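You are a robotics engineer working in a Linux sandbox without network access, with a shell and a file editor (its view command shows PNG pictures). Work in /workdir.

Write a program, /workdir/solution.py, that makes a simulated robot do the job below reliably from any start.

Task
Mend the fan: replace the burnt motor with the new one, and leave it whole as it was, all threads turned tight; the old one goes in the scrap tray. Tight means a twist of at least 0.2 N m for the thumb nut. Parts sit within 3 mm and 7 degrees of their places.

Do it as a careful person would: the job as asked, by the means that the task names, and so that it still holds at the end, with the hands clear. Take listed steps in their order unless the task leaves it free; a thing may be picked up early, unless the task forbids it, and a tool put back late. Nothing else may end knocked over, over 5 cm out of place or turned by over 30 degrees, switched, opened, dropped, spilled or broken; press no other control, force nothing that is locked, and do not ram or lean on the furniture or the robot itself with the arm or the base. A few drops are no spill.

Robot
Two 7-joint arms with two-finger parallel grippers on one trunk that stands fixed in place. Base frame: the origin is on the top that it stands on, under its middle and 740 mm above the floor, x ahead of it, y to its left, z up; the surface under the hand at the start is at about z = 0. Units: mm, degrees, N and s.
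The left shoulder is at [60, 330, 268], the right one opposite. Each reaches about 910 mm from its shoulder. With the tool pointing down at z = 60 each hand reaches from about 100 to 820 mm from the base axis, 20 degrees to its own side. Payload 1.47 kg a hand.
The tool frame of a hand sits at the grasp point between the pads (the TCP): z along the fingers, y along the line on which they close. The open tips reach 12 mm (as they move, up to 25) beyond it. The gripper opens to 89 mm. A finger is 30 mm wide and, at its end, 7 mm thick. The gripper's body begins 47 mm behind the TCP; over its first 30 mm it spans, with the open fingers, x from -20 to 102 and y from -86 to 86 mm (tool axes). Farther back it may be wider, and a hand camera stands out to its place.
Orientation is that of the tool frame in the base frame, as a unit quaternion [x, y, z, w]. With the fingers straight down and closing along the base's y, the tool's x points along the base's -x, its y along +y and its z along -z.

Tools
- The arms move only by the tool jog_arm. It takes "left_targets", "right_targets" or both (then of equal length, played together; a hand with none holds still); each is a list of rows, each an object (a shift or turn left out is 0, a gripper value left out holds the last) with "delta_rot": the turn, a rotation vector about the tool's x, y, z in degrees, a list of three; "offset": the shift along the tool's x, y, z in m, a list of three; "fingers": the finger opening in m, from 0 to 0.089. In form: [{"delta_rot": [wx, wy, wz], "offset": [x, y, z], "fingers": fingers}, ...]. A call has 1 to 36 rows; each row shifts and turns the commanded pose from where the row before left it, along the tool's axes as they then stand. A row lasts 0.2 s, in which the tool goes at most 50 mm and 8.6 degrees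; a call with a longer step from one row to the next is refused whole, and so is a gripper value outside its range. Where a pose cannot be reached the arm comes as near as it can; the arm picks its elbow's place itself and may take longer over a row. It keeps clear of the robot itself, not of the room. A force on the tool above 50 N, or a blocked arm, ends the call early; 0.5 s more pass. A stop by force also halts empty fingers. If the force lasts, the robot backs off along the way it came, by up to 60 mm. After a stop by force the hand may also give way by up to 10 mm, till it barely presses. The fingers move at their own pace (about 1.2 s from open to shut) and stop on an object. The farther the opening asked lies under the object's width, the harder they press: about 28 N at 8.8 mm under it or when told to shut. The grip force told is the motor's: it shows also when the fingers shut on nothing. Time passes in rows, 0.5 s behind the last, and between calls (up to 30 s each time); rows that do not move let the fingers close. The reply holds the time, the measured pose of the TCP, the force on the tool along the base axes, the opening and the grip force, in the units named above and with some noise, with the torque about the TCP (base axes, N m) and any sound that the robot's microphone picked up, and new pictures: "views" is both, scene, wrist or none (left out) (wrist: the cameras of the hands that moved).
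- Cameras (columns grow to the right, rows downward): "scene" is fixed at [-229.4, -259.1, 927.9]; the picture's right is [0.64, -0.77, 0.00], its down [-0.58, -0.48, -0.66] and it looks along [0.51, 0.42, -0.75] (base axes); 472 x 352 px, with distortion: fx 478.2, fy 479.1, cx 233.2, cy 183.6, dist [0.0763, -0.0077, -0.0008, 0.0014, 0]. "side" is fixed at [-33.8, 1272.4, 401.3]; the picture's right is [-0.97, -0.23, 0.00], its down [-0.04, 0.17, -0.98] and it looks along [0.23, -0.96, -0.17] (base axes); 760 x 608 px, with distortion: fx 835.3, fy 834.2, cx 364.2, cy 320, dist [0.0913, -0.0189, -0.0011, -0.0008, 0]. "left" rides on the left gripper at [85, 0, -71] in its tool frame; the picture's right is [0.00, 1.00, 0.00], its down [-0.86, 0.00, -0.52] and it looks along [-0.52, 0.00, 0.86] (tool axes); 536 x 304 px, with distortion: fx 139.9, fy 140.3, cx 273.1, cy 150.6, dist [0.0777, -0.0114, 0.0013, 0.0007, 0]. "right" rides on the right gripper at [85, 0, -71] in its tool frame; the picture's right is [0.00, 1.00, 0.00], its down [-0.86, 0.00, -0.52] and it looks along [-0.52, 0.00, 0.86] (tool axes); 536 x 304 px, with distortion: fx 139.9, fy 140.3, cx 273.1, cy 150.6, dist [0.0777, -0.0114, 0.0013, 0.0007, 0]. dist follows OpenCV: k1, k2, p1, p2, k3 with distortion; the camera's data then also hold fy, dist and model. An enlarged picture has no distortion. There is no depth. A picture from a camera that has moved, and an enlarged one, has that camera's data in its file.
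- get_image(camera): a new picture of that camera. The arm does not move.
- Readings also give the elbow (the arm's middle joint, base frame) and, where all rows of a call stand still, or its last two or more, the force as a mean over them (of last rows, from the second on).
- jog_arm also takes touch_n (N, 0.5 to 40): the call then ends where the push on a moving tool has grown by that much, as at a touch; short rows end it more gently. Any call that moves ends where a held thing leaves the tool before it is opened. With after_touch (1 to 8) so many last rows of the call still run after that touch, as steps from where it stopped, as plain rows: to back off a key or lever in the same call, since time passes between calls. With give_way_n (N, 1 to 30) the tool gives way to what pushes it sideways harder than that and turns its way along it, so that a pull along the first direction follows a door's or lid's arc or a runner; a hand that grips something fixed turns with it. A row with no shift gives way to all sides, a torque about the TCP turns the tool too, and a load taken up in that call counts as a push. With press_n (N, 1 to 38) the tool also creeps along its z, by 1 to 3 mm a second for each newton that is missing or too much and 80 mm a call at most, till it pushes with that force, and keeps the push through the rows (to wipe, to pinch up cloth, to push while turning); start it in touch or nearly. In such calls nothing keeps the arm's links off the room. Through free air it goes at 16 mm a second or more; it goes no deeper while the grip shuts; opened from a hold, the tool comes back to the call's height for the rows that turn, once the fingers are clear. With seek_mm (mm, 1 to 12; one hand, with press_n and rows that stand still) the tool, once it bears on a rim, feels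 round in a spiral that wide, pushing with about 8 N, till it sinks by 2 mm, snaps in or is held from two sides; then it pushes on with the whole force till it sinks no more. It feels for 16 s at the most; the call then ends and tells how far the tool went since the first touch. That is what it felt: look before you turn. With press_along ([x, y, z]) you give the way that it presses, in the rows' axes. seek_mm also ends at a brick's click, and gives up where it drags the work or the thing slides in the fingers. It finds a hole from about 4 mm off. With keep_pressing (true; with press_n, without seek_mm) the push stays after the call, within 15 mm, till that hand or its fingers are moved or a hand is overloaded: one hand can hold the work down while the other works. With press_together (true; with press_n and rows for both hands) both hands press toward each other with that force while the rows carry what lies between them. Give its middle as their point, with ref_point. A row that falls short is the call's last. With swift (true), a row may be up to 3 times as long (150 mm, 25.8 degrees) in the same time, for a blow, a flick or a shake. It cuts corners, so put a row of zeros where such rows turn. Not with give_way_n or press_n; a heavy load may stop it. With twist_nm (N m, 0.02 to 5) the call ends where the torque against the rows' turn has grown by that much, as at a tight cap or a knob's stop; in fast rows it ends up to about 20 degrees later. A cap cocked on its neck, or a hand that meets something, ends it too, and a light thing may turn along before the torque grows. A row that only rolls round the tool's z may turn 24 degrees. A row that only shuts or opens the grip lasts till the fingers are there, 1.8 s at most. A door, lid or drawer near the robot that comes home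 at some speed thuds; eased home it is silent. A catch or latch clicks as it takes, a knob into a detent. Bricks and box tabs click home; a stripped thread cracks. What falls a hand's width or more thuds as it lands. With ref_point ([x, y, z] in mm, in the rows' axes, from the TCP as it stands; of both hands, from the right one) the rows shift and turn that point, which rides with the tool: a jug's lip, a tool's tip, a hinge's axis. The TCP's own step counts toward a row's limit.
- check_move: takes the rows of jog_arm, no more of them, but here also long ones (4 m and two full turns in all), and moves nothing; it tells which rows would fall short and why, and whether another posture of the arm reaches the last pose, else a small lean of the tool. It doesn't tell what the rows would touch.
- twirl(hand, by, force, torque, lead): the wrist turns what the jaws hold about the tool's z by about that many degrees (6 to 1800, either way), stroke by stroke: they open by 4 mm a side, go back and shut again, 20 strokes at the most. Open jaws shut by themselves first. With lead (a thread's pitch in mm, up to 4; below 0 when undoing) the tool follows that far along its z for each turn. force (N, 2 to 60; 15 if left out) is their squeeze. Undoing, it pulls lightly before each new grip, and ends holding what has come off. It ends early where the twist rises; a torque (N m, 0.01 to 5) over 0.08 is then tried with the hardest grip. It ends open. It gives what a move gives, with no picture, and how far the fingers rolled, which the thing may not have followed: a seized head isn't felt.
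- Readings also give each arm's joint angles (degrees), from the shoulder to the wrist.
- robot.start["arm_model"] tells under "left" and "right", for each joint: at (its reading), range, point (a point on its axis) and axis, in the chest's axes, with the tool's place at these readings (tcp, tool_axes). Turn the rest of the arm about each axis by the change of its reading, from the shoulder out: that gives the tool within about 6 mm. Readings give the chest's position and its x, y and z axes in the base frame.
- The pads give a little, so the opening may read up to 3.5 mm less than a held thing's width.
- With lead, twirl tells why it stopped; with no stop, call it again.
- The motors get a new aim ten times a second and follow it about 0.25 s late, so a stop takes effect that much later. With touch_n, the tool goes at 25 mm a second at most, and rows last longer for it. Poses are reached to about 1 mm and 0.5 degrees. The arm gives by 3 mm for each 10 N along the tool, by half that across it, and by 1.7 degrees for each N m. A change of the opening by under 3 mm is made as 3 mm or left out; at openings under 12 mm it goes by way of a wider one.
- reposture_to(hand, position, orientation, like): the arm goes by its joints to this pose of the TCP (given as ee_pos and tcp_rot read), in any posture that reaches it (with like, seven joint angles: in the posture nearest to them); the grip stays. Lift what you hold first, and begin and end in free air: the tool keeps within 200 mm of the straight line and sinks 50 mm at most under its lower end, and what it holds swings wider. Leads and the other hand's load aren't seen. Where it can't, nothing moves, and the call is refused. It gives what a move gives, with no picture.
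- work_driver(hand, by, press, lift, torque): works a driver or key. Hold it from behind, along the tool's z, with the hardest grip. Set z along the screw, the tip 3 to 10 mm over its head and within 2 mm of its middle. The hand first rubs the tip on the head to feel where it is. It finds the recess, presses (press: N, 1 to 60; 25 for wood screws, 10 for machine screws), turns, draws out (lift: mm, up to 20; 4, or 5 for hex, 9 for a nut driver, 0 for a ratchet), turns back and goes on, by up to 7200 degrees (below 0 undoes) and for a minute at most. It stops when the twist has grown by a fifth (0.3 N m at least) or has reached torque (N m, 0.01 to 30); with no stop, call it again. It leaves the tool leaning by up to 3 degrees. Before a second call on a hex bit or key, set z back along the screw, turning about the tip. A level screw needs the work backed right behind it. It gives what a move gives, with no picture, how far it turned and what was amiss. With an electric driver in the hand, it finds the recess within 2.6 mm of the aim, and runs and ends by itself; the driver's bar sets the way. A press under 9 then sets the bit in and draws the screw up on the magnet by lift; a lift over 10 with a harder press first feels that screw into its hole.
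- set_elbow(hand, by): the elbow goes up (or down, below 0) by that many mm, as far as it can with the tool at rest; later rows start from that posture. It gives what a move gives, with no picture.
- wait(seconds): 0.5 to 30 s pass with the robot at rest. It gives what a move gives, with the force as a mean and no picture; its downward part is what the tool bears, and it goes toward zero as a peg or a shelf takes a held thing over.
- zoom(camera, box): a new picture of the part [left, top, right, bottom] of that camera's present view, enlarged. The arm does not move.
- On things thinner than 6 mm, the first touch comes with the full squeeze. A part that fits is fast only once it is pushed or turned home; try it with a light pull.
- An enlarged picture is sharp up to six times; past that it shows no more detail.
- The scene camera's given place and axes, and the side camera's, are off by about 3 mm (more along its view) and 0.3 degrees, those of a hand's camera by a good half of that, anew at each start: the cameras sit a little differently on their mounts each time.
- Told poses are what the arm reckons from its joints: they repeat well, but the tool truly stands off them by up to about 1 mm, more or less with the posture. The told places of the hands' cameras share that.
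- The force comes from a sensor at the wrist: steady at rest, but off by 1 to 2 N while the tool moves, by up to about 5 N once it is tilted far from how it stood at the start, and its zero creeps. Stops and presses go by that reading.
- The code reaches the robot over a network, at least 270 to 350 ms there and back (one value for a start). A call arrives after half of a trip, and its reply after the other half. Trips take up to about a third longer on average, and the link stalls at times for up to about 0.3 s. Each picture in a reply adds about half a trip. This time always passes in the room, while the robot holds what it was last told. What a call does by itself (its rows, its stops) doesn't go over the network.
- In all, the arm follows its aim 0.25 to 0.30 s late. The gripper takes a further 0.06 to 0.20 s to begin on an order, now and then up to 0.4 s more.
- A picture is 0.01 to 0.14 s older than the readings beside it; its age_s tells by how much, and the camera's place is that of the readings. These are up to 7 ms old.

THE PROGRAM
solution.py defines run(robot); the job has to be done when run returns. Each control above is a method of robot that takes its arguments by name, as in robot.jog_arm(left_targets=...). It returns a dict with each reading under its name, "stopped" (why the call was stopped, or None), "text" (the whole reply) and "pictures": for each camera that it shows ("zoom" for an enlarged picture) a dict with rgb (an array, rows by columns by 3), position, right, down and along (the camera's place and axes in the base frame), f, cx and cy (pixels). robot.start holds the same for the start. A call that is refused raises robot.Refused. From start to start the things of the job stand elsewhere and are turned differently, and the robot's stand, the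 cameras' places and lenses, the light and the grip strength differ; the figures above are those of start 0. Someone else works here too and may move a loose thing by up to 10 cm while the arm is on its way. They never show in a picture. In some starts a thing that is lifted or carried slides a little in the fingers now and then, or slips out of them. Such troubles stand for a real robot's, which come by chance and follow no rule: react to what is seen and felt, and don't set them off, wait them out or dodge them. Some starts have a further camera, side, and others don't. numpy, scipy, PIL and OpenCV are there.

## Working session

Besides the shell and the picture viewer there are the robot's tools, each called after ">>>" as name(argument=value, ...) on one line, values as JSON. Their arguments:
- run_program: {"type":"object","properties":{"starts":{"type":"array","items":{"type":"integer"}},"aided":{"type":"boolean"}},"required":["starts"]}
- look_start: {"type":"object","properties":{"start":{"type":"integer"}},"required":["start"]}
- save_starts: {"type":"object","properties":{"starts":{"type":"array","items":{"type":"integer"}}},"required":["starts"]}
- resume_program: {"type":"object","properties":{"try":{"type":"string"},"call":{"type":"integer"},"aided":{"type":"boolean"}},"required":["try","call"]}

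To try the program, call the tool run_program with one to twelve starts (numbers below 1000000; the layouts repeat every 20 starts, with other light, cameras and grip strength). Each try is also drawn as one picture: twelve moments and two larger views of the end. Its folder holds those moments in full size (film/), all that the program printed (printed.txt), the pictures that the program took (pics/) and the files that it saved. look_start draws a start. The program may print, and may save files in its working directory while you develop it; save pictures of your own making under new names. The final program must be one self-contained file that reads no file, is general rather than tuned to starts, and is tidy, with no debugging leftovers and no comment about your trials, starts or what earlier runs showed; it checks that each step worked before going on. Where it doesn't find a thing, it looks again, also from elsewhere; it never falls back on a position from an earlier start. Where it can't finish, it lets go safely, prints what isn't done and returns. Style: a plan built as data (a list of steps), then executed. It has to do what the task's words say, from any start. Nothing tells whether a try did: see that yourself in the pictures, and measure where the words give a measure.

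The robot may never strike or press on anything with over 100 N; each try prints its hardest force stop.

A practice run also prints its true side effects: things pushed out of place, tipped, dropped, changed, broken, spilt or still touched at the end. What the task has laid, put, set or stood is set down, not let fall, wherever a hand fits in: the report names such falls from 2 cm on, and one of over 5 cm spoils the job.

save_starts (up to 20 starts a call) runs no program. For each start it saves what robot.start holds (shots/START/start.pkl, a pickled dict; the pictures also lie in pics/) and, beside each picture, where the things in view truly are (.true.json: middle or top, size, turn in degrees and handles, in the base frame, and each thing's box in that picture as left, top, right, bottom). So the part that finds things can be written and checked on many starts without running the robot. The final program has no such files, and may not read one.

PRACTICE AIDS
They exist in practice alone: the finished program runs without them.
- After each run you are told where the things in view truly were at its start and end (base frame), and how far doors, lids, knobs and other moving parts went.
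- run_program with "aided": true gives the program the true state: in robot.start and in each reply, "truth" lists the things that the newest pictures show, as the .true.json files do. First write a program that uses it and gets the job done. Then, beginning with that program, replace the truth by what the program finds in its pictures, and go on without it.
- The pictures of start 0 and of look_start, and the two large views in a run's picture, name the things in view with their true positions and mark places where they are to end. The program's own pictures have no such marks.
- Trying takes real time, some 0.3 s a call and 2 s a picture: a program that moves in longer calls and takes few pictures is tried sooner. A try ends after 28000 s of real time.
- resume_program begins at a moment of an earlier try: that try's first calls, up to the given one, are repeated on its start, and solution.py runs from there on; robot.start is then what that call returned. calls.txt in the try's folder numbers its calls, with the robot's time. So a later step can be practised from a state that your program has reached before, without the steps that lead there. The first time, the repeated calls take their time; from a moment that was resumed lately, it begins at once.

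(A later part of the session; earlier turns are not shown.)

```bash
cd /workdir && grep -h "LIKE\|REFUSED\|check_move" runs/029_start*/log.txt | sed -e 's/  */ /g' -e 's/\[ /[/g' | cut -c1-260 | head -60; grep -c "repo" runs/029_start*/log.txt
```

```text
 [11] t=19 r repo {'LIKE': [38, -11, -47, 101, 2, 89, 24]} p=[479.5 -392.6 370. ] y-32 l10.8 F=[0. -0.3 -0.4] T=-0.02 w=88.9 g=0.0 j=[34 -10 -44 101 4 89 24] 
 [12] t=21 r repo {'LIKE': [100, 0, -107, 90, 0, 90, 50]} p=[527.5 -385.8 391.6] y-57 l0.1 F=[-0.4 0.1 -1.1] T=0.01 w=88.9 g=0.0 j=[78 1 -86 90 1 90 49] 
 [21] t=37 l repo {'LIKE': [82, -22, -65, 109, -4, 94, -34]} p=[421.1 243.4 318.2] y-56 l20.6 F=[-1.3 1.1 0.1] T=0.08 w=88.9 g=0.1 j=[79 -20 -63 110 -2 93 -36] 
 [22] t=40 l repo {'LIKE': [100, 0, -137, 90, 0, 90, 50]} p=[436.2 612.5 391.7] y87 l0.1 F=[0.3 -0.3 -0.2] T=0.01 w=88.9 g=0.1 j=[86 0 -123 90 0 90 50] 
 [23] t=43 r repo {'LIKE': [76, -1, -43, 105, 0, 77, 62]} p=[453.9 -67.3 305.9] y-29 l1.3 F=[0.2 0. 0. ] T=0.00 w=88.9 g=0.0 j=[91 -1 -58 104 0 77 62] 
 [24] t=45 r repo {'LIKE': [75, -2, 0, 119, 0, 63, 75]} p=[179.4 109.4 230.2] y0 l0.1 F=[0.1 0.2 0. ] T=0.00 w=88.9 g=0.0 j=[84 -3 -9 120 0 63 75] 
 [27] t=52 r repo {'LIKE': [75, -2, 0, 119, 0, 63, -105]} p=[180.2 109.4 229.7] y180 l0.2 F=[0.2 0.2 -0.2] T=0.00 w=88.9 g=0.0 j=[81 -3 -6 120 0 63 -105] 
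 [41] t=81 l repo {'LIKE': [54, -49, -48, 129, -17, 101, 3]} p=[308.8 361. 297.6] y-21 l20.8 F=[-0.9 1.1 0.2] T=0.08 w=88.9 g=0.1 j=[51 -47 -46 130 -15 100 0] 
 [57] t=112 r repo {'LIKE': [100, 0, -107, 90, 0, 90, 50]} p=[527.4 -387. 392.3] y-57 l0.1 F=[0. -0.1 -0.2] T=-0.01 w=0.0 g=22.8 j=[87 0 -94 90 0 90 50] 
 [71] t=139 l repo {'LIKE': [100, 0, -137, 90, 0, 90, 50]} p=[437. 612.4 391.7] y87 l0.2 F=[-0.1 0. 0. ] T=0.00 w=44.5 g=0.0 j=[80 0 -117 90 0 90 50] 
 [72] t=141 r repo {'LIKE': [81, 0, -47, 106, 0, 74, 62]} p=[454.4 -64.1 294.8] y-28 l0.5 F=[0.1 -0.1 -0.3] T=-0.01 w=0.0 g=22.5 j=[103 -1 -68 106 -1 74 63] 
 [73] t=144 r repo {'LIKE': [75, -1, 0, 122, 0, 59, 75]} p=[179.3 109.4 204.8] y0 l0.3 F=[-0.1 -0.2 -0.2] T=0.00 w=0.0 g=23.0 j=[82 -1 -7 122 0 59 75] 
 [76] t=148 r repo {'LIKE': [75, -1, 0, 122, 0, 59, 3]} p=[180.2 111. 204.8] y72 l0.3 F=[-0.1 0.1 -0.3] T=0.00 w=0.0 g=22.4 j=[80 -1 -5 122 0 59 3] 
 [98] t=185 r repo {'LIKE': [75, -1, 0, 122, 0, 59, 75]} p=[180.5 111.6 205.2] y0 l0.3 F=[0.1 -0.1 0.1] T=0.00 w=29.6 g=0.1 j=[70 -1 5 122 0 59 74] 
 [196] t=418 r repo {'LIKE': [73, 9, 4, 110, -1, 61, 17]} p=[179.6 165. 204.6] y61 l0.1 F=[-0.3 -0.1 0.1] T=0.00 w=37.2 g=0.2 j=[69 9 8 110 -2 61 17] 
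 [291] t=642 r repo {'LIKE': [75, -1, 0, 122, 0, 59, -16]} p=[180.4 111.4 205.5] y91 l0.2 F=[0. -0.1 0. ] T=0.00 w=36.9 g=0.0 j=[63 -1 12 122 0 59 -16] 
 [315] t=683 r repo {'LIKE': [75, -1, 0, 122, 0, 59, 74]} p=[181.7 111.7 204.9] y0 l0.2 F=[-0.2 -0.2 -0.1] T=0.00 w=46.3 g=0.0 j=[68 -1 7 122 0 59 74] 
 [339] t=727 r repo {'LIKE': [49, 7, 16, 113, 17, 70, 57]} p=[202.5 112.2 205.4] y0 l20.0 F=[0.1 0.3 -0.4] T=0.03 w=36.9 g=0.0 j=[44 7 20 113 17 70 57] 
 [359] t=767 r repo {'LIKE': [41, 5, 0, 104, 3, 81, -13]} p=[398.7 -17.5 262.3] y54 l10.1 F=[-0.2 0.1 -0.2] T=0.01 w=57.7 g=0.1 j=[35 5 6 104 2 81 -12] 
 [397] t=830 r repo {'LIKE': [75, -1, 0, 122, 0, 59, -106]} p=[181.2 111.8 204.5] y-180 l0.2 F=[0. -0.3 -0.1] T=-0.01 w=13.5 g=27.4 j=[69 -1 6 122 0 59 -106] 
 [412] t=860 r repo {'LIKE': [45, -13, 0, 134, 0, 58, 90]} p=[340.8 -52.2 204.3] y-45 l0.3 F=[0.1 -0.2 -0.3] T=-0.01 w=36.9 g=0.0 j=[40 -13 4 134 1 58 89] 
 [426] t=882 r repo {'LIKE': [75, -1, 0, 122, 0, 59, -16]} p=[181.3 112.6 204.9] y90 l0.0 F=[0.1 -0.1 -1.1] T=-0.01 w=34.1 g=27.5 j=[61 -1 14 122 0 59 -16] 
 [686] t=1370 r repo {'LIKE': [56, 0, 0, 121, 0, 59, -4]} p=[320.4 53. 204.9] y60 l0.1 F=[0.7 0.4 -0.4] T=-0.01 w=36.4 g=0.1 j=[46 0 9 120 0 59 -5] 
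 [802] t=1623 r repo {'LIKE': [75, -1, 0, 122, 0, 59, 4]} p=[181.6 111.6 205.6] y71 l0.1 F=[-0.2 -0.2 -0.8] T=0.00 w=17.9 g=27.9 j=[71 -1 4 122 0 59 4] 
 [818] t=1648 r repo {'LIKE': [84, -1, -51, 106, 0, 74, 27]} p=[455.7 -64.6 296.5] y7 l0.8 F=[0. -0.2 -0.5] T=0.00 w=29.6 g=0.1 j=[46 -1 -12 106 1 74 26] 
 [819] t=1651 r repo {'LIKE': [100, 0, -107, 90, 0, 90, 50]} p=[526.9 -386.2 392.2] y-57 l0.2 F=[0. -0.4 -0.3] T=0.00 w=29.6 g=0.0 j=[6 0 -13 90 0 90 50] 
 [861] t=1716 l repo {'LIKE': [81, -23, -64, 110, -4, 94, 10]} p=[421. 245.9 320.2] y-13 l20.7 F=[-0.9 1.2 -0.1] T=0.09 w=43.7 g=0.0 j=[77 -20 -62 110 -2 94 7] 
 [862] t=1719 l repo {'LIKE': [100, 0, -137, 90, 0, 90, 50]} p=[437.5 611.8 390.7] y87 l0.3 F=[0.1 0.3 -0.1] T=0.01 w=43.7 g=0.0 j=[90 0 -127 90 0 90 50] 
 [11] t=18 r repo {'LIKE': [100, 0, -102, 90, 0, 90, 50]} p=[530.5 -349.8 392.3] y-52 l0.1 F=[0.1 0. -0.1] T=0.01 w=88.8 g=0.1 j=[85 0 -87 90 0 90 50] 
 [21] t=36 l repo {'LIKE': [100, 0, -137, 90, 0, 90, 50]} p=[437. 611.9 391.8] y87 l0.1 F=[-0.2 -0.4 0. ] T=-0.01 w=88.8 g=0.0 j=[87 0 -124 90 0 90 50] 
 [22] t=38 r repo {'LIKE': [84, -26, -36, 123, -18, 79, 81]} p=[354.6 -95.1 310.5] y-26 l2.4 F=[0.2 0.1 -0.1] T=0.00 w=88.8 g=0.1 j=[80 -25 -32 123 -16 78 79] 
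 [23] t=41 r repo {'LIKE': [76, 7, 0, 109, 0, 65, 76]} p=[180.2 159.4 230.3] y0 l0.3 F=[0.1 0.2 0. ] T=0.00 w=88.8 g=0.1 j=[81 6 -5 109 0 64 76] 
 [26] t=47 r repo {'LIKE': [76, 7, 0, 109, 0, 65, -104]} p=[179.4 159.4 229.7] y180 l0.2 F=[0. 0. 0.2] T=0.01 w=88.8 g=0.1 j=[68 6 9 109 -1 64 -103] 
 [42] t=77 l repo {'LIKE': [100, -31, -70, 110, -15, 100, -20]} p=[392.7 222.8 300.2] y-59 l22.9 F=[-0.3 0.1 0.2] T=0.01 w=88.8 g=0.0 j=[98 -28 -70 110 -12 99 -22] 
 [59] t=108 r repo {'LIKE': [106, -39, -73, 115, 62, 12, 38]} p=[526.7 24.2 421.3] y-65 l74.4 F=[2.5 0.2 0. ] T=0.14 w=0.0 g=20.5 j=[127 -44 -65 116 94 -19 27] stopped (right hand): the arm was blocked (forearm on something outside) the right forearm leant on 
 [61] t=111 r repo {'LIKE': [125, -28, -91, 99, 47, 28, 38]} p=[619.2 3. 486.3] y-36 l83.4 F=[0. 1.4 -1. ] T=-0.08 w=0.0 g=20.8 j=[126 -34 -80 106 67 8 34] stopped (right hand): the force on the tool passed its limit at 84 N (the readings are from after the st
 [63] t=114 r repo {'LIKE': [124, -22, -99, 94, 34, 42, 42]} p=[605.7 6.8 464.6] y-36 l75.6 F=[-0.1 1.8 0.5] T=-0.09 w=0.0 g=20.3 j=[122 -27 -82 108 56 17 40] stopped (right hand): the force on the tool passed its limit at 62 N (the readings are from after the
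 [65] t=116 r repo {'LIKE': [113, -14, -89, 100, 24, 55, 45]} p=[570.6 -55. 414.1] y-30 l43.2 F=[-19. 11.4 -1.7] T=-1.11 w=0.0 g=20.3 j=[109 -12 -84 102 25 52 46] hardest press of base, trunk or arm so far: 52 N
 [66] t=118 r repo {'LIKE': [100, 0, -102, 90, 0, 90, 50]} p=[585.9 -98.2 398.9] y-38 l34.6 F=[-15.5 -4.3 -4.1] T=-1.82 w=0.0 g=21.1 j=[94 -7 -72 103 16 52 51] stopped (right hand): the force on the tool passed its limit at 84 N (the readings are from after th
 [68] t=122 r repo {'LIKE': [100, 0, -102, 90, 0, 90, 50]} p=[530.8 -349.7 392.3] y-52 l0.2 F=[-0.3 0.3 0. ] T=0.00 w=0.0 g=21.0 j=[87 -1 -88 90 -1 90 51] hardest press of base, trunk or arm so far: 52 N
 [69] t=124 l repo {'LIKE': [106, -59, -22, 130, -20, 106, -92]} p=[181.1 160. 380.6] y180 l0.3 F=[-0.3 -0.2 -0.5] T=0.00 w=32.1 g=28.4 j=[103 -58 -21 130 -19 106 -94] hardest press of base, trunk or arm so far: 52 N
 [84] t=150 l repo {'LIKE': [100, 0, -137, 90, 0, 90, 50]} p=[437.7 612.6 392.2] y87 l0.3 F=[-0.4 -0.2 0. ] T=0.00 w=43.5 g=0.1 j=[82 0 -119 90 0 90 50] hardest press of base, trunk or arm so far: 52 N
 [86] t=155 r repo {'LIKE': [87, -26, -35, 111, -17, 90, -9]} p=[355.1 -94.8 386.7] y64 l3.3 F=[0. 0.3 0.3] T=0.01 w=0.0 g=20.2 j=[83 -25 -32 111 -16 89 -10] hardest press of base, trunk or arm so far: 52 N
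 [87] t=158 r repo {'LIKE': [76, 6, 0, 84, 0, 89, -104]} p=[179.8 159.7 379.4] y180 l0.2 F=[0.3 0.2 0. ] T=0.01 w=0.0 g=20.4 j=[81 7 -5 84 1 90 -104] hardest press of base, trunk or arm so far: 52 N
 [202] t=406 r repo {'LIKE': [72, -17, 0, 138, 0, 59, 132]} p=[173.4 24.7 205.2] y-60 l0.2 F=[0. 0. -0.1] T=0.01 w=24.0 g=27.9 j=[69 -17 3 139 1 59 132] hardest press of base, trunk or arm so far: 52 N
 [307] t=640 r repo {'LIKE': [76, 8, 0, 111, 0, 61, -13]} p=[178.8 161.9 205.5] y90 l0.1 F=[-0.1 -0.1 0.3] T=0.02 w=36.5 g=0.1 j=[70 8 7 111 -1 61 -12] hardest press of base, trunk or arm so far: 52 N
 [328] t=676 r repo {'LIKE': [17, 5, 0, 114, 0, 60, 107]} p=[530.2 -184.8 204.9] y-90 l0.3 F=[0. -0.2 -0.7] T=0.02 w=34.0 g=27.7 j=[20 6 -3 114 0 60 107] hardest press of base, trunk or arm so far: 52 N
 [345] t=702 r repo {'LIKE': [38, 5, 1, 85, 1, 88, 42]} p=[447.9 -8.7 388.4] y-3 l2.3 F=[0.2 0. -0.7] T=0.02 w=34.0 g=28.2 j=[35 5 4 86 1 88 42] hardest press of base, trunk or arm so far: 52 N
 [355] t=719 r repo {'LIKE': [19, 10, 1, 110, 1, 58, 18]} p=[545.5 -138.2 204.4] y2 l3.3 F=[-7.6 3.8 0.7] T=0.30 w=34.0 g=27.9 j=[24 9 -2 111 1 57 18] hardest press of base, trunk or arm so far: 52 N
 [356] t=722 r repo {'LIKE': [21, 12, 0, 106, 0, 62, 111]} p=[550.3 -142.8 204.7] y-90 l0.0 F=[0.1 0.3 -0.5] T=0.01 w=34.0 g=27.6 j=[24 12 -4 106 1 62 110] hardest press of base, trunk or arm so far: 52 N
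 [373] t=749 r repo {'LIKE': [28, 11, -9, 107, 2, 62, 18]} p=[546.1 -161. 204.5] y-3 l3.6 F=[-25.2 -13.5 2.1] T=-1.31 w=34.0 g=27.9 j=[25 7 -7 113 2 56 21] hardest press of base, trunk or arm so far: 52 N
 [374] t=751 r repo {'LIKE': [16, 9, 0, 110, 0, 61, -119]} p=[549.1 -162.5 207.6] y21 l3.2 F=[-7.6 1.6 0.1] T=0.68 w=34.0 g=27.5 j=[23 8 -4 112 1 57 -2] stopped (right hand): the force on the tool passed its limit at 75 N (the readings are from after the stop)
 [375] t=755 r repo {'LIKE': [16, 9, 0, 110, 0, 61, -119]} p=[550.9 -184.5 205.3] y135 l0.3 F=[-0.2 0.2 -0.3] T=0.03 w=34.0 g=28.4 j=[14 9 3 110 0 61 -118] hardest press of base, trunk or arm so far: 52 N
 [381] t=762 r repo {'LIKE': [42, -2, -54, 84, 3, 93, -34]} p=[581.5 -280.8 204.5] y89 l2.1 F=[0. -0.6 -0.8] T=0.01 w=34.0 g=27.6 j=[24 13 -21 105 7 64 -88] stopped (right hand): the force on the tool passed its limit at 73 N (the readings are from after the s
 [11] t=17 r repo {'LIKE': [39, -11, -50, 101, 2, 89, 24]} p=[476.7 -414.3 366.6] y-34 l10.9 F=[0. 0. 0.] T=0.00 w=88.8 g=0.0 j=[36 -10 -48 101 3 89 24] 
 [12] t=19 r repo {'LIKE': [100, 0, -113, 90, 0, 90, 50]} p=[519.2 -434.2 391.9] y-63 l0.1 F=[-0.1 -0.2 0. ] T=0.00 w=88.8 g=0.1 j=[77 0 -89 90 0 90 50] 
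 [22] t=38 l repo {'LIKE': [100, 0, -131, 90, 0, 90, 50]} p=[464.9 571.4 391.8] y81 l0.2 F=[0.4 0.1 0. ] T=0.00 w=88.8 g=0.1 j=[85 -1 -115 90 0 90 50] 
 [57] t=106 r repo {'LIKE': [100, 0, -113, 90, 0, 90, 50]} p=[519.4 -435.1 392.1] y-63 l0.1 F=[-0.2 0.5 -0.2] T=0.00 w=0.0 g=20.6 j=[90 0 -103 90 0 90 50] 
 [87] t=155 l repo {'LIKE': [73, 2, 0, 119, 0, 59, -17]} p=[193.8 -122.9 204.9] y-90 l0.3 F=[0. -0.2 -0.3] T=0.00 w=17.9 g=27.9 j=[69 2 4 119 0 59 -16] 
 [198] t=400 l repo {'LIKE': [100, 0, -131, 90, 0, 90, 50]} p=[463.9 571.8 391.5] y81 l0.0 F=[0.1 -0.4 0.6] T=-0.01 w=37.3 g=0.0 j=[82 0 -113 90 0 90 50] 
runs/029_start0/log.txt:61
runs/029_start1/log.txt:66
runs/029_start11/log.txt:263
runs/029_start13/log.txt:88
runs/029_start14/log.txt:92
runs/029_start18/log.txt:212
runs/029_start19/log.txt:70
runs/029_start2/log.txt:94
runs/029_start3/log.txt:92
runs/029_start5/log.txt:78
runs/029_start7/log.txt:122
runs/029_start9/log.txt:78
```

```bash
cd /workdir; ls; wc -l src/*; cat src/a_geometry.py src/b_shapes.py
```

```text
build.sh
dev
last.sh
lg.sh
mont.py
pics
runs
shots
solution.py
src
start0
  187 src/a_geometry.py
  132 src/b_shapes.py
  210 src/c_vision.py
  253 src/d_arm.py
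  216 src/e_room.py
  614 src/f_job.py
 1612 total
"""Mend the fan: take it apart, swap the burnt motor for the new one and build it up again.

Everything is found with the hand cameras, by matching simple solid models of the parts to the
pictures.  Lengths are in mm, angles in degrees and forces in N; poses are in the base frame
unless said otherwise.  The job itself is the list PLAN at the end of this file.
"""
from contextlib import suppress
from dataclasses import dataclass
from functools import lru_cache
from itertools import islice, product
from operator import itemgetter

import cv2
import numpy as np
from scipy.ndimage import distance_transform_edt, maximum_filter1d
from scipy.spatial.transform import Rotation


# ------------------------------------------------------------------------------------ geometry

def wrap(angle, period=360.0):
    return (angle + period / 2) % period - period / 2


def unit(vectors):
    return vectors / np.maximum(np.linalg.norm(vectors, axis=-1, keepdims=True), 1e-9)


def ramp(value, low, high):
    return np.clip((value - low) / (high - low), 0, 1)


def spin(*rotation_vector):
    return Rotation.from_rotvec(rotation_vector, degrees=True).as_matrix()


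class Pose:
    """A place t and a turn R.  Multiplying chains two poses; calling one moves points."""

    def __init__(self, t=(0, 0, 0), R=np.eye(3)):
        self.t, self.R = np.array(t, float), R

    def __mul__(self, other):
        return Pose(self(other.t), self.R @ other.R)

    def __call__(self, points):
        return np.asarray(points, float) @ self.R.T + self.t

    @property
    def inverse(self):
        return Pose(-self.t @ self.R, self.R.T)

    @property
    def yaw(self):
        return np.degrees(np.arctan2(self.R[1, 0] - self.R[0, 1], self.R[0, 0] + self.R[1, 1]))

    @property
    def lean(self):
        return np.degrees(np.arccos(np.clip(self.R[2, 2], -1, 1)))

    def shifted(self, shift):
        return Pose(self.t + shift, self.R)

    def raised(self, height):
        return self.shifted([0, 0, height])

    def at_height(self, z):
        return self.raised(z - self.t[2])

    def turn_to(self, other):
        """The rotation vector, in this pose's own axes, that turns it like the other."""
        return Rotation.from_matrix(self.R.T @ other.R).as_rotvec(degrees=True)

    def towards(self, other, share):
        return Pose(self.t + share * (other.t - self.t), self.R @ spin(*share * self.turn_to(other)))


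def upright(x=0.0, y=0.0, z=0.0, yaw=0.0):
    return Pose([x, y, z], spin(0, 0, yaw))


def hand_down(point, yaw, tilt=0.0):
    """A tool pose with the fingers down and the camera on the side that yaw points to.

    A positive tilt leans the hand away from the camera's side, so that the camera rises.
    """
    return Pose(point, spin(0, 0, yaw) @ np.diag([1.0, -1, -1]) @ spin(0, tilt, 0))


def circle(radius, z, x=0.0, y=0.0, count=24):
    angles = np.linspace(0, 2 * np.pi, count + 1)
    return np.stack([x + radius * np.cos(angles), y + radius * np.sin(angles), z + 0 * angles], 1)


def rectangle(x0, x1, y0, y1, z):
    return np.array([[x0, y0, z], [x1, y0, z], [x1, y1, z], [x0, y1, z], [x0, y0, z]], float)


def along(line, spacing):
    """Evenly spread points on a line of corners, and the line's direction at each."""
    line = np.asarray(line, float)
    steps = np.diff(line, axis=0)
    run = np.r_[0, np.cumsum(np.linalg.norm(steps, axis=1))]
    count = int(run[-1] / spacing + 0.77)
    at = (np.arange(count) + 0.5) * run[-1] / max(count, 1)
    piece = np.searchsorted(run, at) - 1
    directions = unit(steps[piece])
    return line[piece] + directions * (at - run[piece])[:, None], directions


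def dots(line, spacing):
    return along(line, spacing)[0]


def around(points, count):
    """The points repeated count times round the z axis."""
    return [upright(yaw=360 * k / count)(points) for k in range(count)]


class Shape:
    """A body made of upright cylinders (x, y, radius, z0, z1) and boxes (x0, x1, y0, y1, z0, z1).

    Further edges come as lines of corners, and thin rods as (line, radius).  Colours names
    points at which a picture should show a colour.  The body looks the same again after a
    turn by period about its z axis.
    """

    def __init__(self, cylinders=(), boxes=(), lines=(), rods=(), colours=None, period=360, spacing=3.0):
        self.cylinders = np.array(cylinders, float).reshape(-1, 5)
        self.boxes = np.array(boxes, float).reshape(-1, 3, 2)
        self.colours = {name: np.vstack(points) for name, points in (colours or {}).items()}
        self.period = period
        lines, rods = list(lines), list(rods)
        for x, y, radius, z0, z1 in cylinders:
            lines += [circle(radius, z, x, y, 60) for z in (z0, z1)]
            rods.append(([[x, y, z0], [x, y, z1]], radius))
        for x0, x1, y0, y1, z0, z1 in boxes:
            lines += [rectangle(x0, x1, y0, y1, z) for z in (z0, z1)]
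            lines += [[[x, y, z0], [x, y, z1]] for x in (x0, x1) for y in (y0, y1)]
        edges = [(line, 0) for line in lines] + [(line, side * radius) for line, radius in rods for side in (-1, 1)]
        samples = [(*along(line, spacing), offset) for line, offset in edges]
        self.points = np.vstack([points for points, _, _ in samples])
        self.tangents = np.vstack([tangents for _, tangents, _ in samples])
        self.offsets = np.hstack([np.full(len(points), offset) for points, _, offset in samples])
        self.low, self.high = self.points.min(0), self.points.max(0)
        self.middle = (self.low + self.high) / 2
        self.size = np.linalg.norm(self.points - self.middle, axis=1).max()
        self.radius = np.linalg.norm(self.points[:, :2], axis=1).max()

    def outline(self, eye):
        """The edge points as they lie when seen from eye."""
        return self.points + self.offsets[:, None] * unit(np.cross(self.tangents, eye - self.points))

    def hides(self, points, eye, skin=0.25):
        """Which points cannot be seen from eye, because the body is in the way."""
        start, ray = points[:, None], (eye - points)[:, None] + 1e-7
        ends = (self.boxes + [skin, -skin] - start[..., None]) / ray[..., None]
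        boxed = np.maximum(ends.min(-1).max(-1), 0) < np.minimum(ends.max(-1).min(-1), 1)
        ends = (self.cylinders[:, 3:] + [skin, -skin] - start[..., 2:]) / ray[..., 2:]
        off, flat = start[..., :2] - self.cylinders[:, :2], ray[..., :2]
        speed = (flat ** 2).sum(-1)
        nearest = -(off * flat).sum(-1) / speed
        half = np.sqrt(np.maximum(0, nearest ** 2 - ((off ** 2).sum(-1) - (self.cylinders[:, 2] - skin) ** 2) / speed))
        enter = np.maximum(np.maximum(nearest - half, ends.min(-1)), 0)
        leave = np.minimum(np.minimum(nearest + half, ends.max(-1)), 1)
        return boxed.any(1) | (enter < leave).any(1)

    def distance(self, points):
        """How far each of the points is from the body."""
        at = points[..., None, :]
        outside = np.maximum(0, np.maximum(self.boxes[..., 0] - at, at - self.boxes[..., 1]))
        across = np.linalg.norm(at[..., :2] - self.cylinders[:, :2], axis=-1) - self.cylinders[:, 2]
        beyond = np.maximum(self.cylinders[:, 3] - at[..., 2], at[..., 2] - self.cylinders[:, 4])
        return np.minimum(np.linalg.norm(outside, axis=-1).min(-1, initial=np.inf),
                          np.hypot(np.maximum(across, 0), np.maximum(beyond, 0)).min(-1, initial=np.inf))


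def gap(movers, obstacles, enough=25.0):
    """The least distance between two lists of (shape, pose), told only up to enough."""
    least = enough
    for pair in product(movers, obstacles):
        for (solid, place), (other, other_place) in (pair, pair[::-1]):
            if np.linalg.norm(place(solid.middle) - other_place(other.middle)) < solid.size + other.size + least:
                points = (place.inverse * other_place)(other.points)
                near = ((points > solid.low - least) & (points < solid.high + least)).all(1)
                least = solid.distance(points[near]).min(initial=least)
    return least


# -------------------------------------------------------------------------------------- shapes
# Each shape has its origin under its axis.  The motor's coil lies towards x, in the fan too.

CORNERS = list(product((-70, 70), repeat=2))
STUDS = (-54, 54)
THREAD = 6          # mm, and as many turns, from where a nut takes to where it is tight
TIGHT = 0.2         # N m
BLADE = [(9.2, 1.8, 15.1), (24.5, 5.4, 15.1), (42.2, 12.2, 15.5), (50.9, 10.7, 15.5), (55.2, 1.5, 15.2),
         (54.4, -9.6, 8.1), (51.3, -19.5, 2.1), (44.2, -27.4, 1.4), (34.5, -27.3, 1.2), (18.8, -15.9, 1.0),
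         (6.9, -6.4, 0.9)]

FRAME = Shape(
    cylinders=[(x, y, *part) for x, y in CORNERS for part in ((5.35, 6, 98), (3, 98, 105))]
    + [(0, y, *part) for y in STUDS for part in ((5.8, 6, 49), (3, 49, 65))] + [(0, 0, 13, 6, 12)],
    boxes=[(-83.8, 83.8, -83.8, 83.8, 0, 5.6)],
    colours={"solid": [dots(rectangle(-79, 79, -79, 79, 6), 20), circle(35, 6, count=6)],
             "mat": [dots(rectangle(-91, 91, -91, 91, 6), 23)]},
    period=90, spacing=4)
GUARD = Shape(
    cylinders=[(x, y, 7.35, 0, 12.1) for x, y in CORNERS] + [(0, 0, 15.9, 8.9, 24.6)],
    rods=[(circle(radius, 10.6, count=60), 1.3) for radius in (28, 41, 54, 67)]
    + [(spoke, 2.55) for spoke in around([[12, 12, 10.6], [64, 64, 10.6]], 4)],
    colours={"solid": [circle(4, 12, x, y, 4) for x, y in CORNERS] + [circle(12, 24, count=8)],
             "mat": [circle(84, 12, count=4), circle(47, 12, count=4)] + around([[84, 56, 12], [56, 84, 12]], 4)},
    period=90, spacing=4)
WHEEL = Shape(
    cylinders=[(0, 0, 8.95, 0, 29.4)], lines=around(BLADE, 5),
    colours={"solid": around([[22, -5, 9], [40, 6, 9], [50, 0, 9], [47, -16, 9], [37, -19, 9]], 5),
             "mat": around([[42, 22, 9], [62, 0, 9], [59, -17, 9]], 5)},
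    period=72, spacing=2.5)
NUT = Shape(
    cylinders=[(0, 0, 12.45, 6.4, 16.5)], lines=[circle(3.3, 16.5), circle(1, 0)],
    colours={"brass": [circle(9, 16, count=10)], "mat": [circle(17, 16, count=10)]},
    period=1, spacing=1.5)
BRIDGE = Shape(
    boxes=[(-16.7, 16.7, -65.6, 65.6, 9.9, 12.5), (-16.7, -15.3, -59, 59, 0, 9.9), (15.3, 16.7, -59, 59, 0, 9.9)],
    lines=[circle(10.4, 12.5)] + [circle(3.65, 12.5, 0, y) for y in STUDS],
    colours={"solid": [dots(rectangle(-13, 13, -62, 62, 12), 13)], "mat": [dots(rectangle(-22, 22, -71, 71, 12), 15)]},
    period=180, spacing=2.5)
GROMMET = Shape(
    cylinders=[(0, 0, 12.3, 0, 10.2), (0, 0, 9.5, 10.2, 14.8)], lines=[circle(7.5, 14.8)],
    colours={"dark": [circle(10, 10, count=10)], "mat": [circle(17, 10, count=10)]},
    period=1, spacing=1.5)
BURNT_MOTOR, NEW_MOTOR = (Shape(
    cylinders=[(0, 0, 10.7, 24.8, 30.9), (0, 0, 7, 30.9, 38.4), (0, 0, 1.96, 38.4, 81.2)],
    boxes=[(-21.5, 42, -23, 23, 8.8, 24.8), (23.9, 48.5, -15.7, 15.7, 1, 35.1)],
    colours={coil: [dots(rectangle(27, 45, -12, 12, 34), 8)], "solid": [dots(rectangle(-17, 20, -19, 19, 24), 12)],
             "mat": [dots(rectangle(-28, 58, -30, 30, 24), 15)]},
    spacing=2.5) for coil in ("dark", "blue"))
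TRAY = Shape(
    boxes=[(x - 1.1, x + 1.1, -69, 69, 0, 33) for x in (-63, 63)] + [(-62, 62, -73, 73, 0, 3.5)]
    + [(-58, 58, y - 1.1, y + 1.1, 0, 33) for y in (-73.5, 73.5)],
    colours={"red": [dots(rectangle(-58, 58, -68, 68, 33), 18)], "mat": [dots(rectangle(-72, 72, -82, 82, 33), 20)]},
    period=180, spacing=6)
LEAFLET = Shape(
    boxes=[(0.575 * z - 97, 97, -212, 212, z, z + 22) for z in range(0, 264, 22)],
    colours={"solid": [dots([[-91, -205, 10], [-91, 205, 10]], 25)]
             + [[[0.575 * z - 97, y, z] for y in (-203, 203)] for z in (10, 60, 60, 120, 120)],
             "mat": [dots([[-105, -205, 0], [-105, 205, 0]], 25)]
             + [[[0.575 * z - 97, y, z] for y in (-222, 222)] for z in (10, 60, 60, 120, 120)]},
    spacing=25)
COLUMNS = Shape(cylinders=[(60, y, *part) for y in (-330, 330) for part in ((65, 0, 20), (48, 20, 330))], spacing=20)
MAST = Shape(
    cylinders=[(0, 0, 52, 0, 70)],
    boxes=[(-40, 75, -32, 32, 65, 115)] + [(-z / 4 - 20, 45 - z / 4, -25, 25, z, z + 100) for z in range(110, 800, 100)],
    spacing=20)


@lru_cache(maxsize=None)
def gripper(opening):
    """The fingers and the gripper's body, in the tool frame."""
    tip = np.interp(opening, [0, 24, 50, 70, 89], [24, 25, 22.8, 18.5, 12.2])
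    finger = [(15.5, 7, tip - 8, tip), (15.5, 13, -18, tip - 8), (8, 24, -30, -12), (8, 52, -50, -28)]
    return Shape(boxes=[(-24, 37, -51, 51, -150, -47)]
                 + [(-half, half, *sorted((side * opening / 2, side * (opening / 2 + thick))), z0, z1)
                    for half, thick, z0, z1 in finger for side in (-1, 1)], spacing=8)


WRIST = Shape(cylinders=[(0, 0, 52, -300, -150)], boxes=[(76, 108, -14, 14, -98, -63), (37, 92, -10, 10, -150, -85)],
              spacing=15)


@dataclass
class Handling:
    """How a part is held and fitted."""
    width: float                # of the part between the fingers
    tips: tuple                 # where the finger tips go, as (x, z) on the part
    lead: float                 # how far above its seat it can first meet the fan
    yaws: tuple = tuple(range(0, 360, 30))      # that the hand may have on the part
    tilts: tuple = (0,)
    sweep: float = 0.0          # how far the hand rolls to either side, to work its thread
    soft: bool = False          # it loses its shape in the grip

    @property
    def opening(self):
        return self.width + 12

    def grips(self):
        """The poses that the part may have in the tool frame."""
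        back = Pose([0, 0, -gripper(round(self.width)).high[2]])
        return [(hand_down([self.tips[0], 0, self.tips[1]], yaw, tilt) * back).inverse
                for yaw in self.yaws for tilt in self.tilts]


@dataclass(eq=False)
class Thing:
    name: str
    shape: Shape
    handling: Handling = None
    seat: Pose = None           # its place in the fan, in the frame's axes
    pose: Pose = None
    place: str = "table"        # or "fan", "hand", "tray" or "lost"
    tight: bool = False         # the fan has to be held down to get it off
    turns: float = 0.0          # how far a nut is on its thread


def list_things():
    motor = Handling(46, (14, 15), 10, yaws=(0, 180), tilts=(0, -20, 20))
    nut = Handling(24.8, (0, 6), 14, yaws=(0, 60, 120, 180, 240, 300), sweep=88)
    things = [
        Thing("frame", FRAME), Thing("tray", TRAY), Thing("leaflet", LEAFLET),
        Thing("new motor", NEW_MOTOR, motor, upright(z=6)),
        Thing("burnt motor", BURNT_MOTOR, motor, upright(z=6), place="fan"),
        Thing("grommet", GROMMET, Handling(24.8, (0, 2), 50, soft=True), upright(z=38), place="fan"),
        Thing("bridge", BRIDGE, Handling(34, (0, 5), 48, yaws=(-90, 90)), upright(z=40), place="fan"),
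        Thing("first nut", NUT, nut, upright(0, STUDS[0], 52), place="fan", turns=THREAD),
        Thing("second nut", NUT, nut, upright(0, STUDS[1], 52), place="fan", turns=THREAD),
        Thing("wheel", WHEEL, Handling(18, (0, 19.5), 19), upright(z=70), place="fan"),
        Thing("guard", GUARD, Handling(32, (0, 14), 9), upright(z=98), place="fan", tight=True)]
    return {thing.name: thing for thing in things}
```

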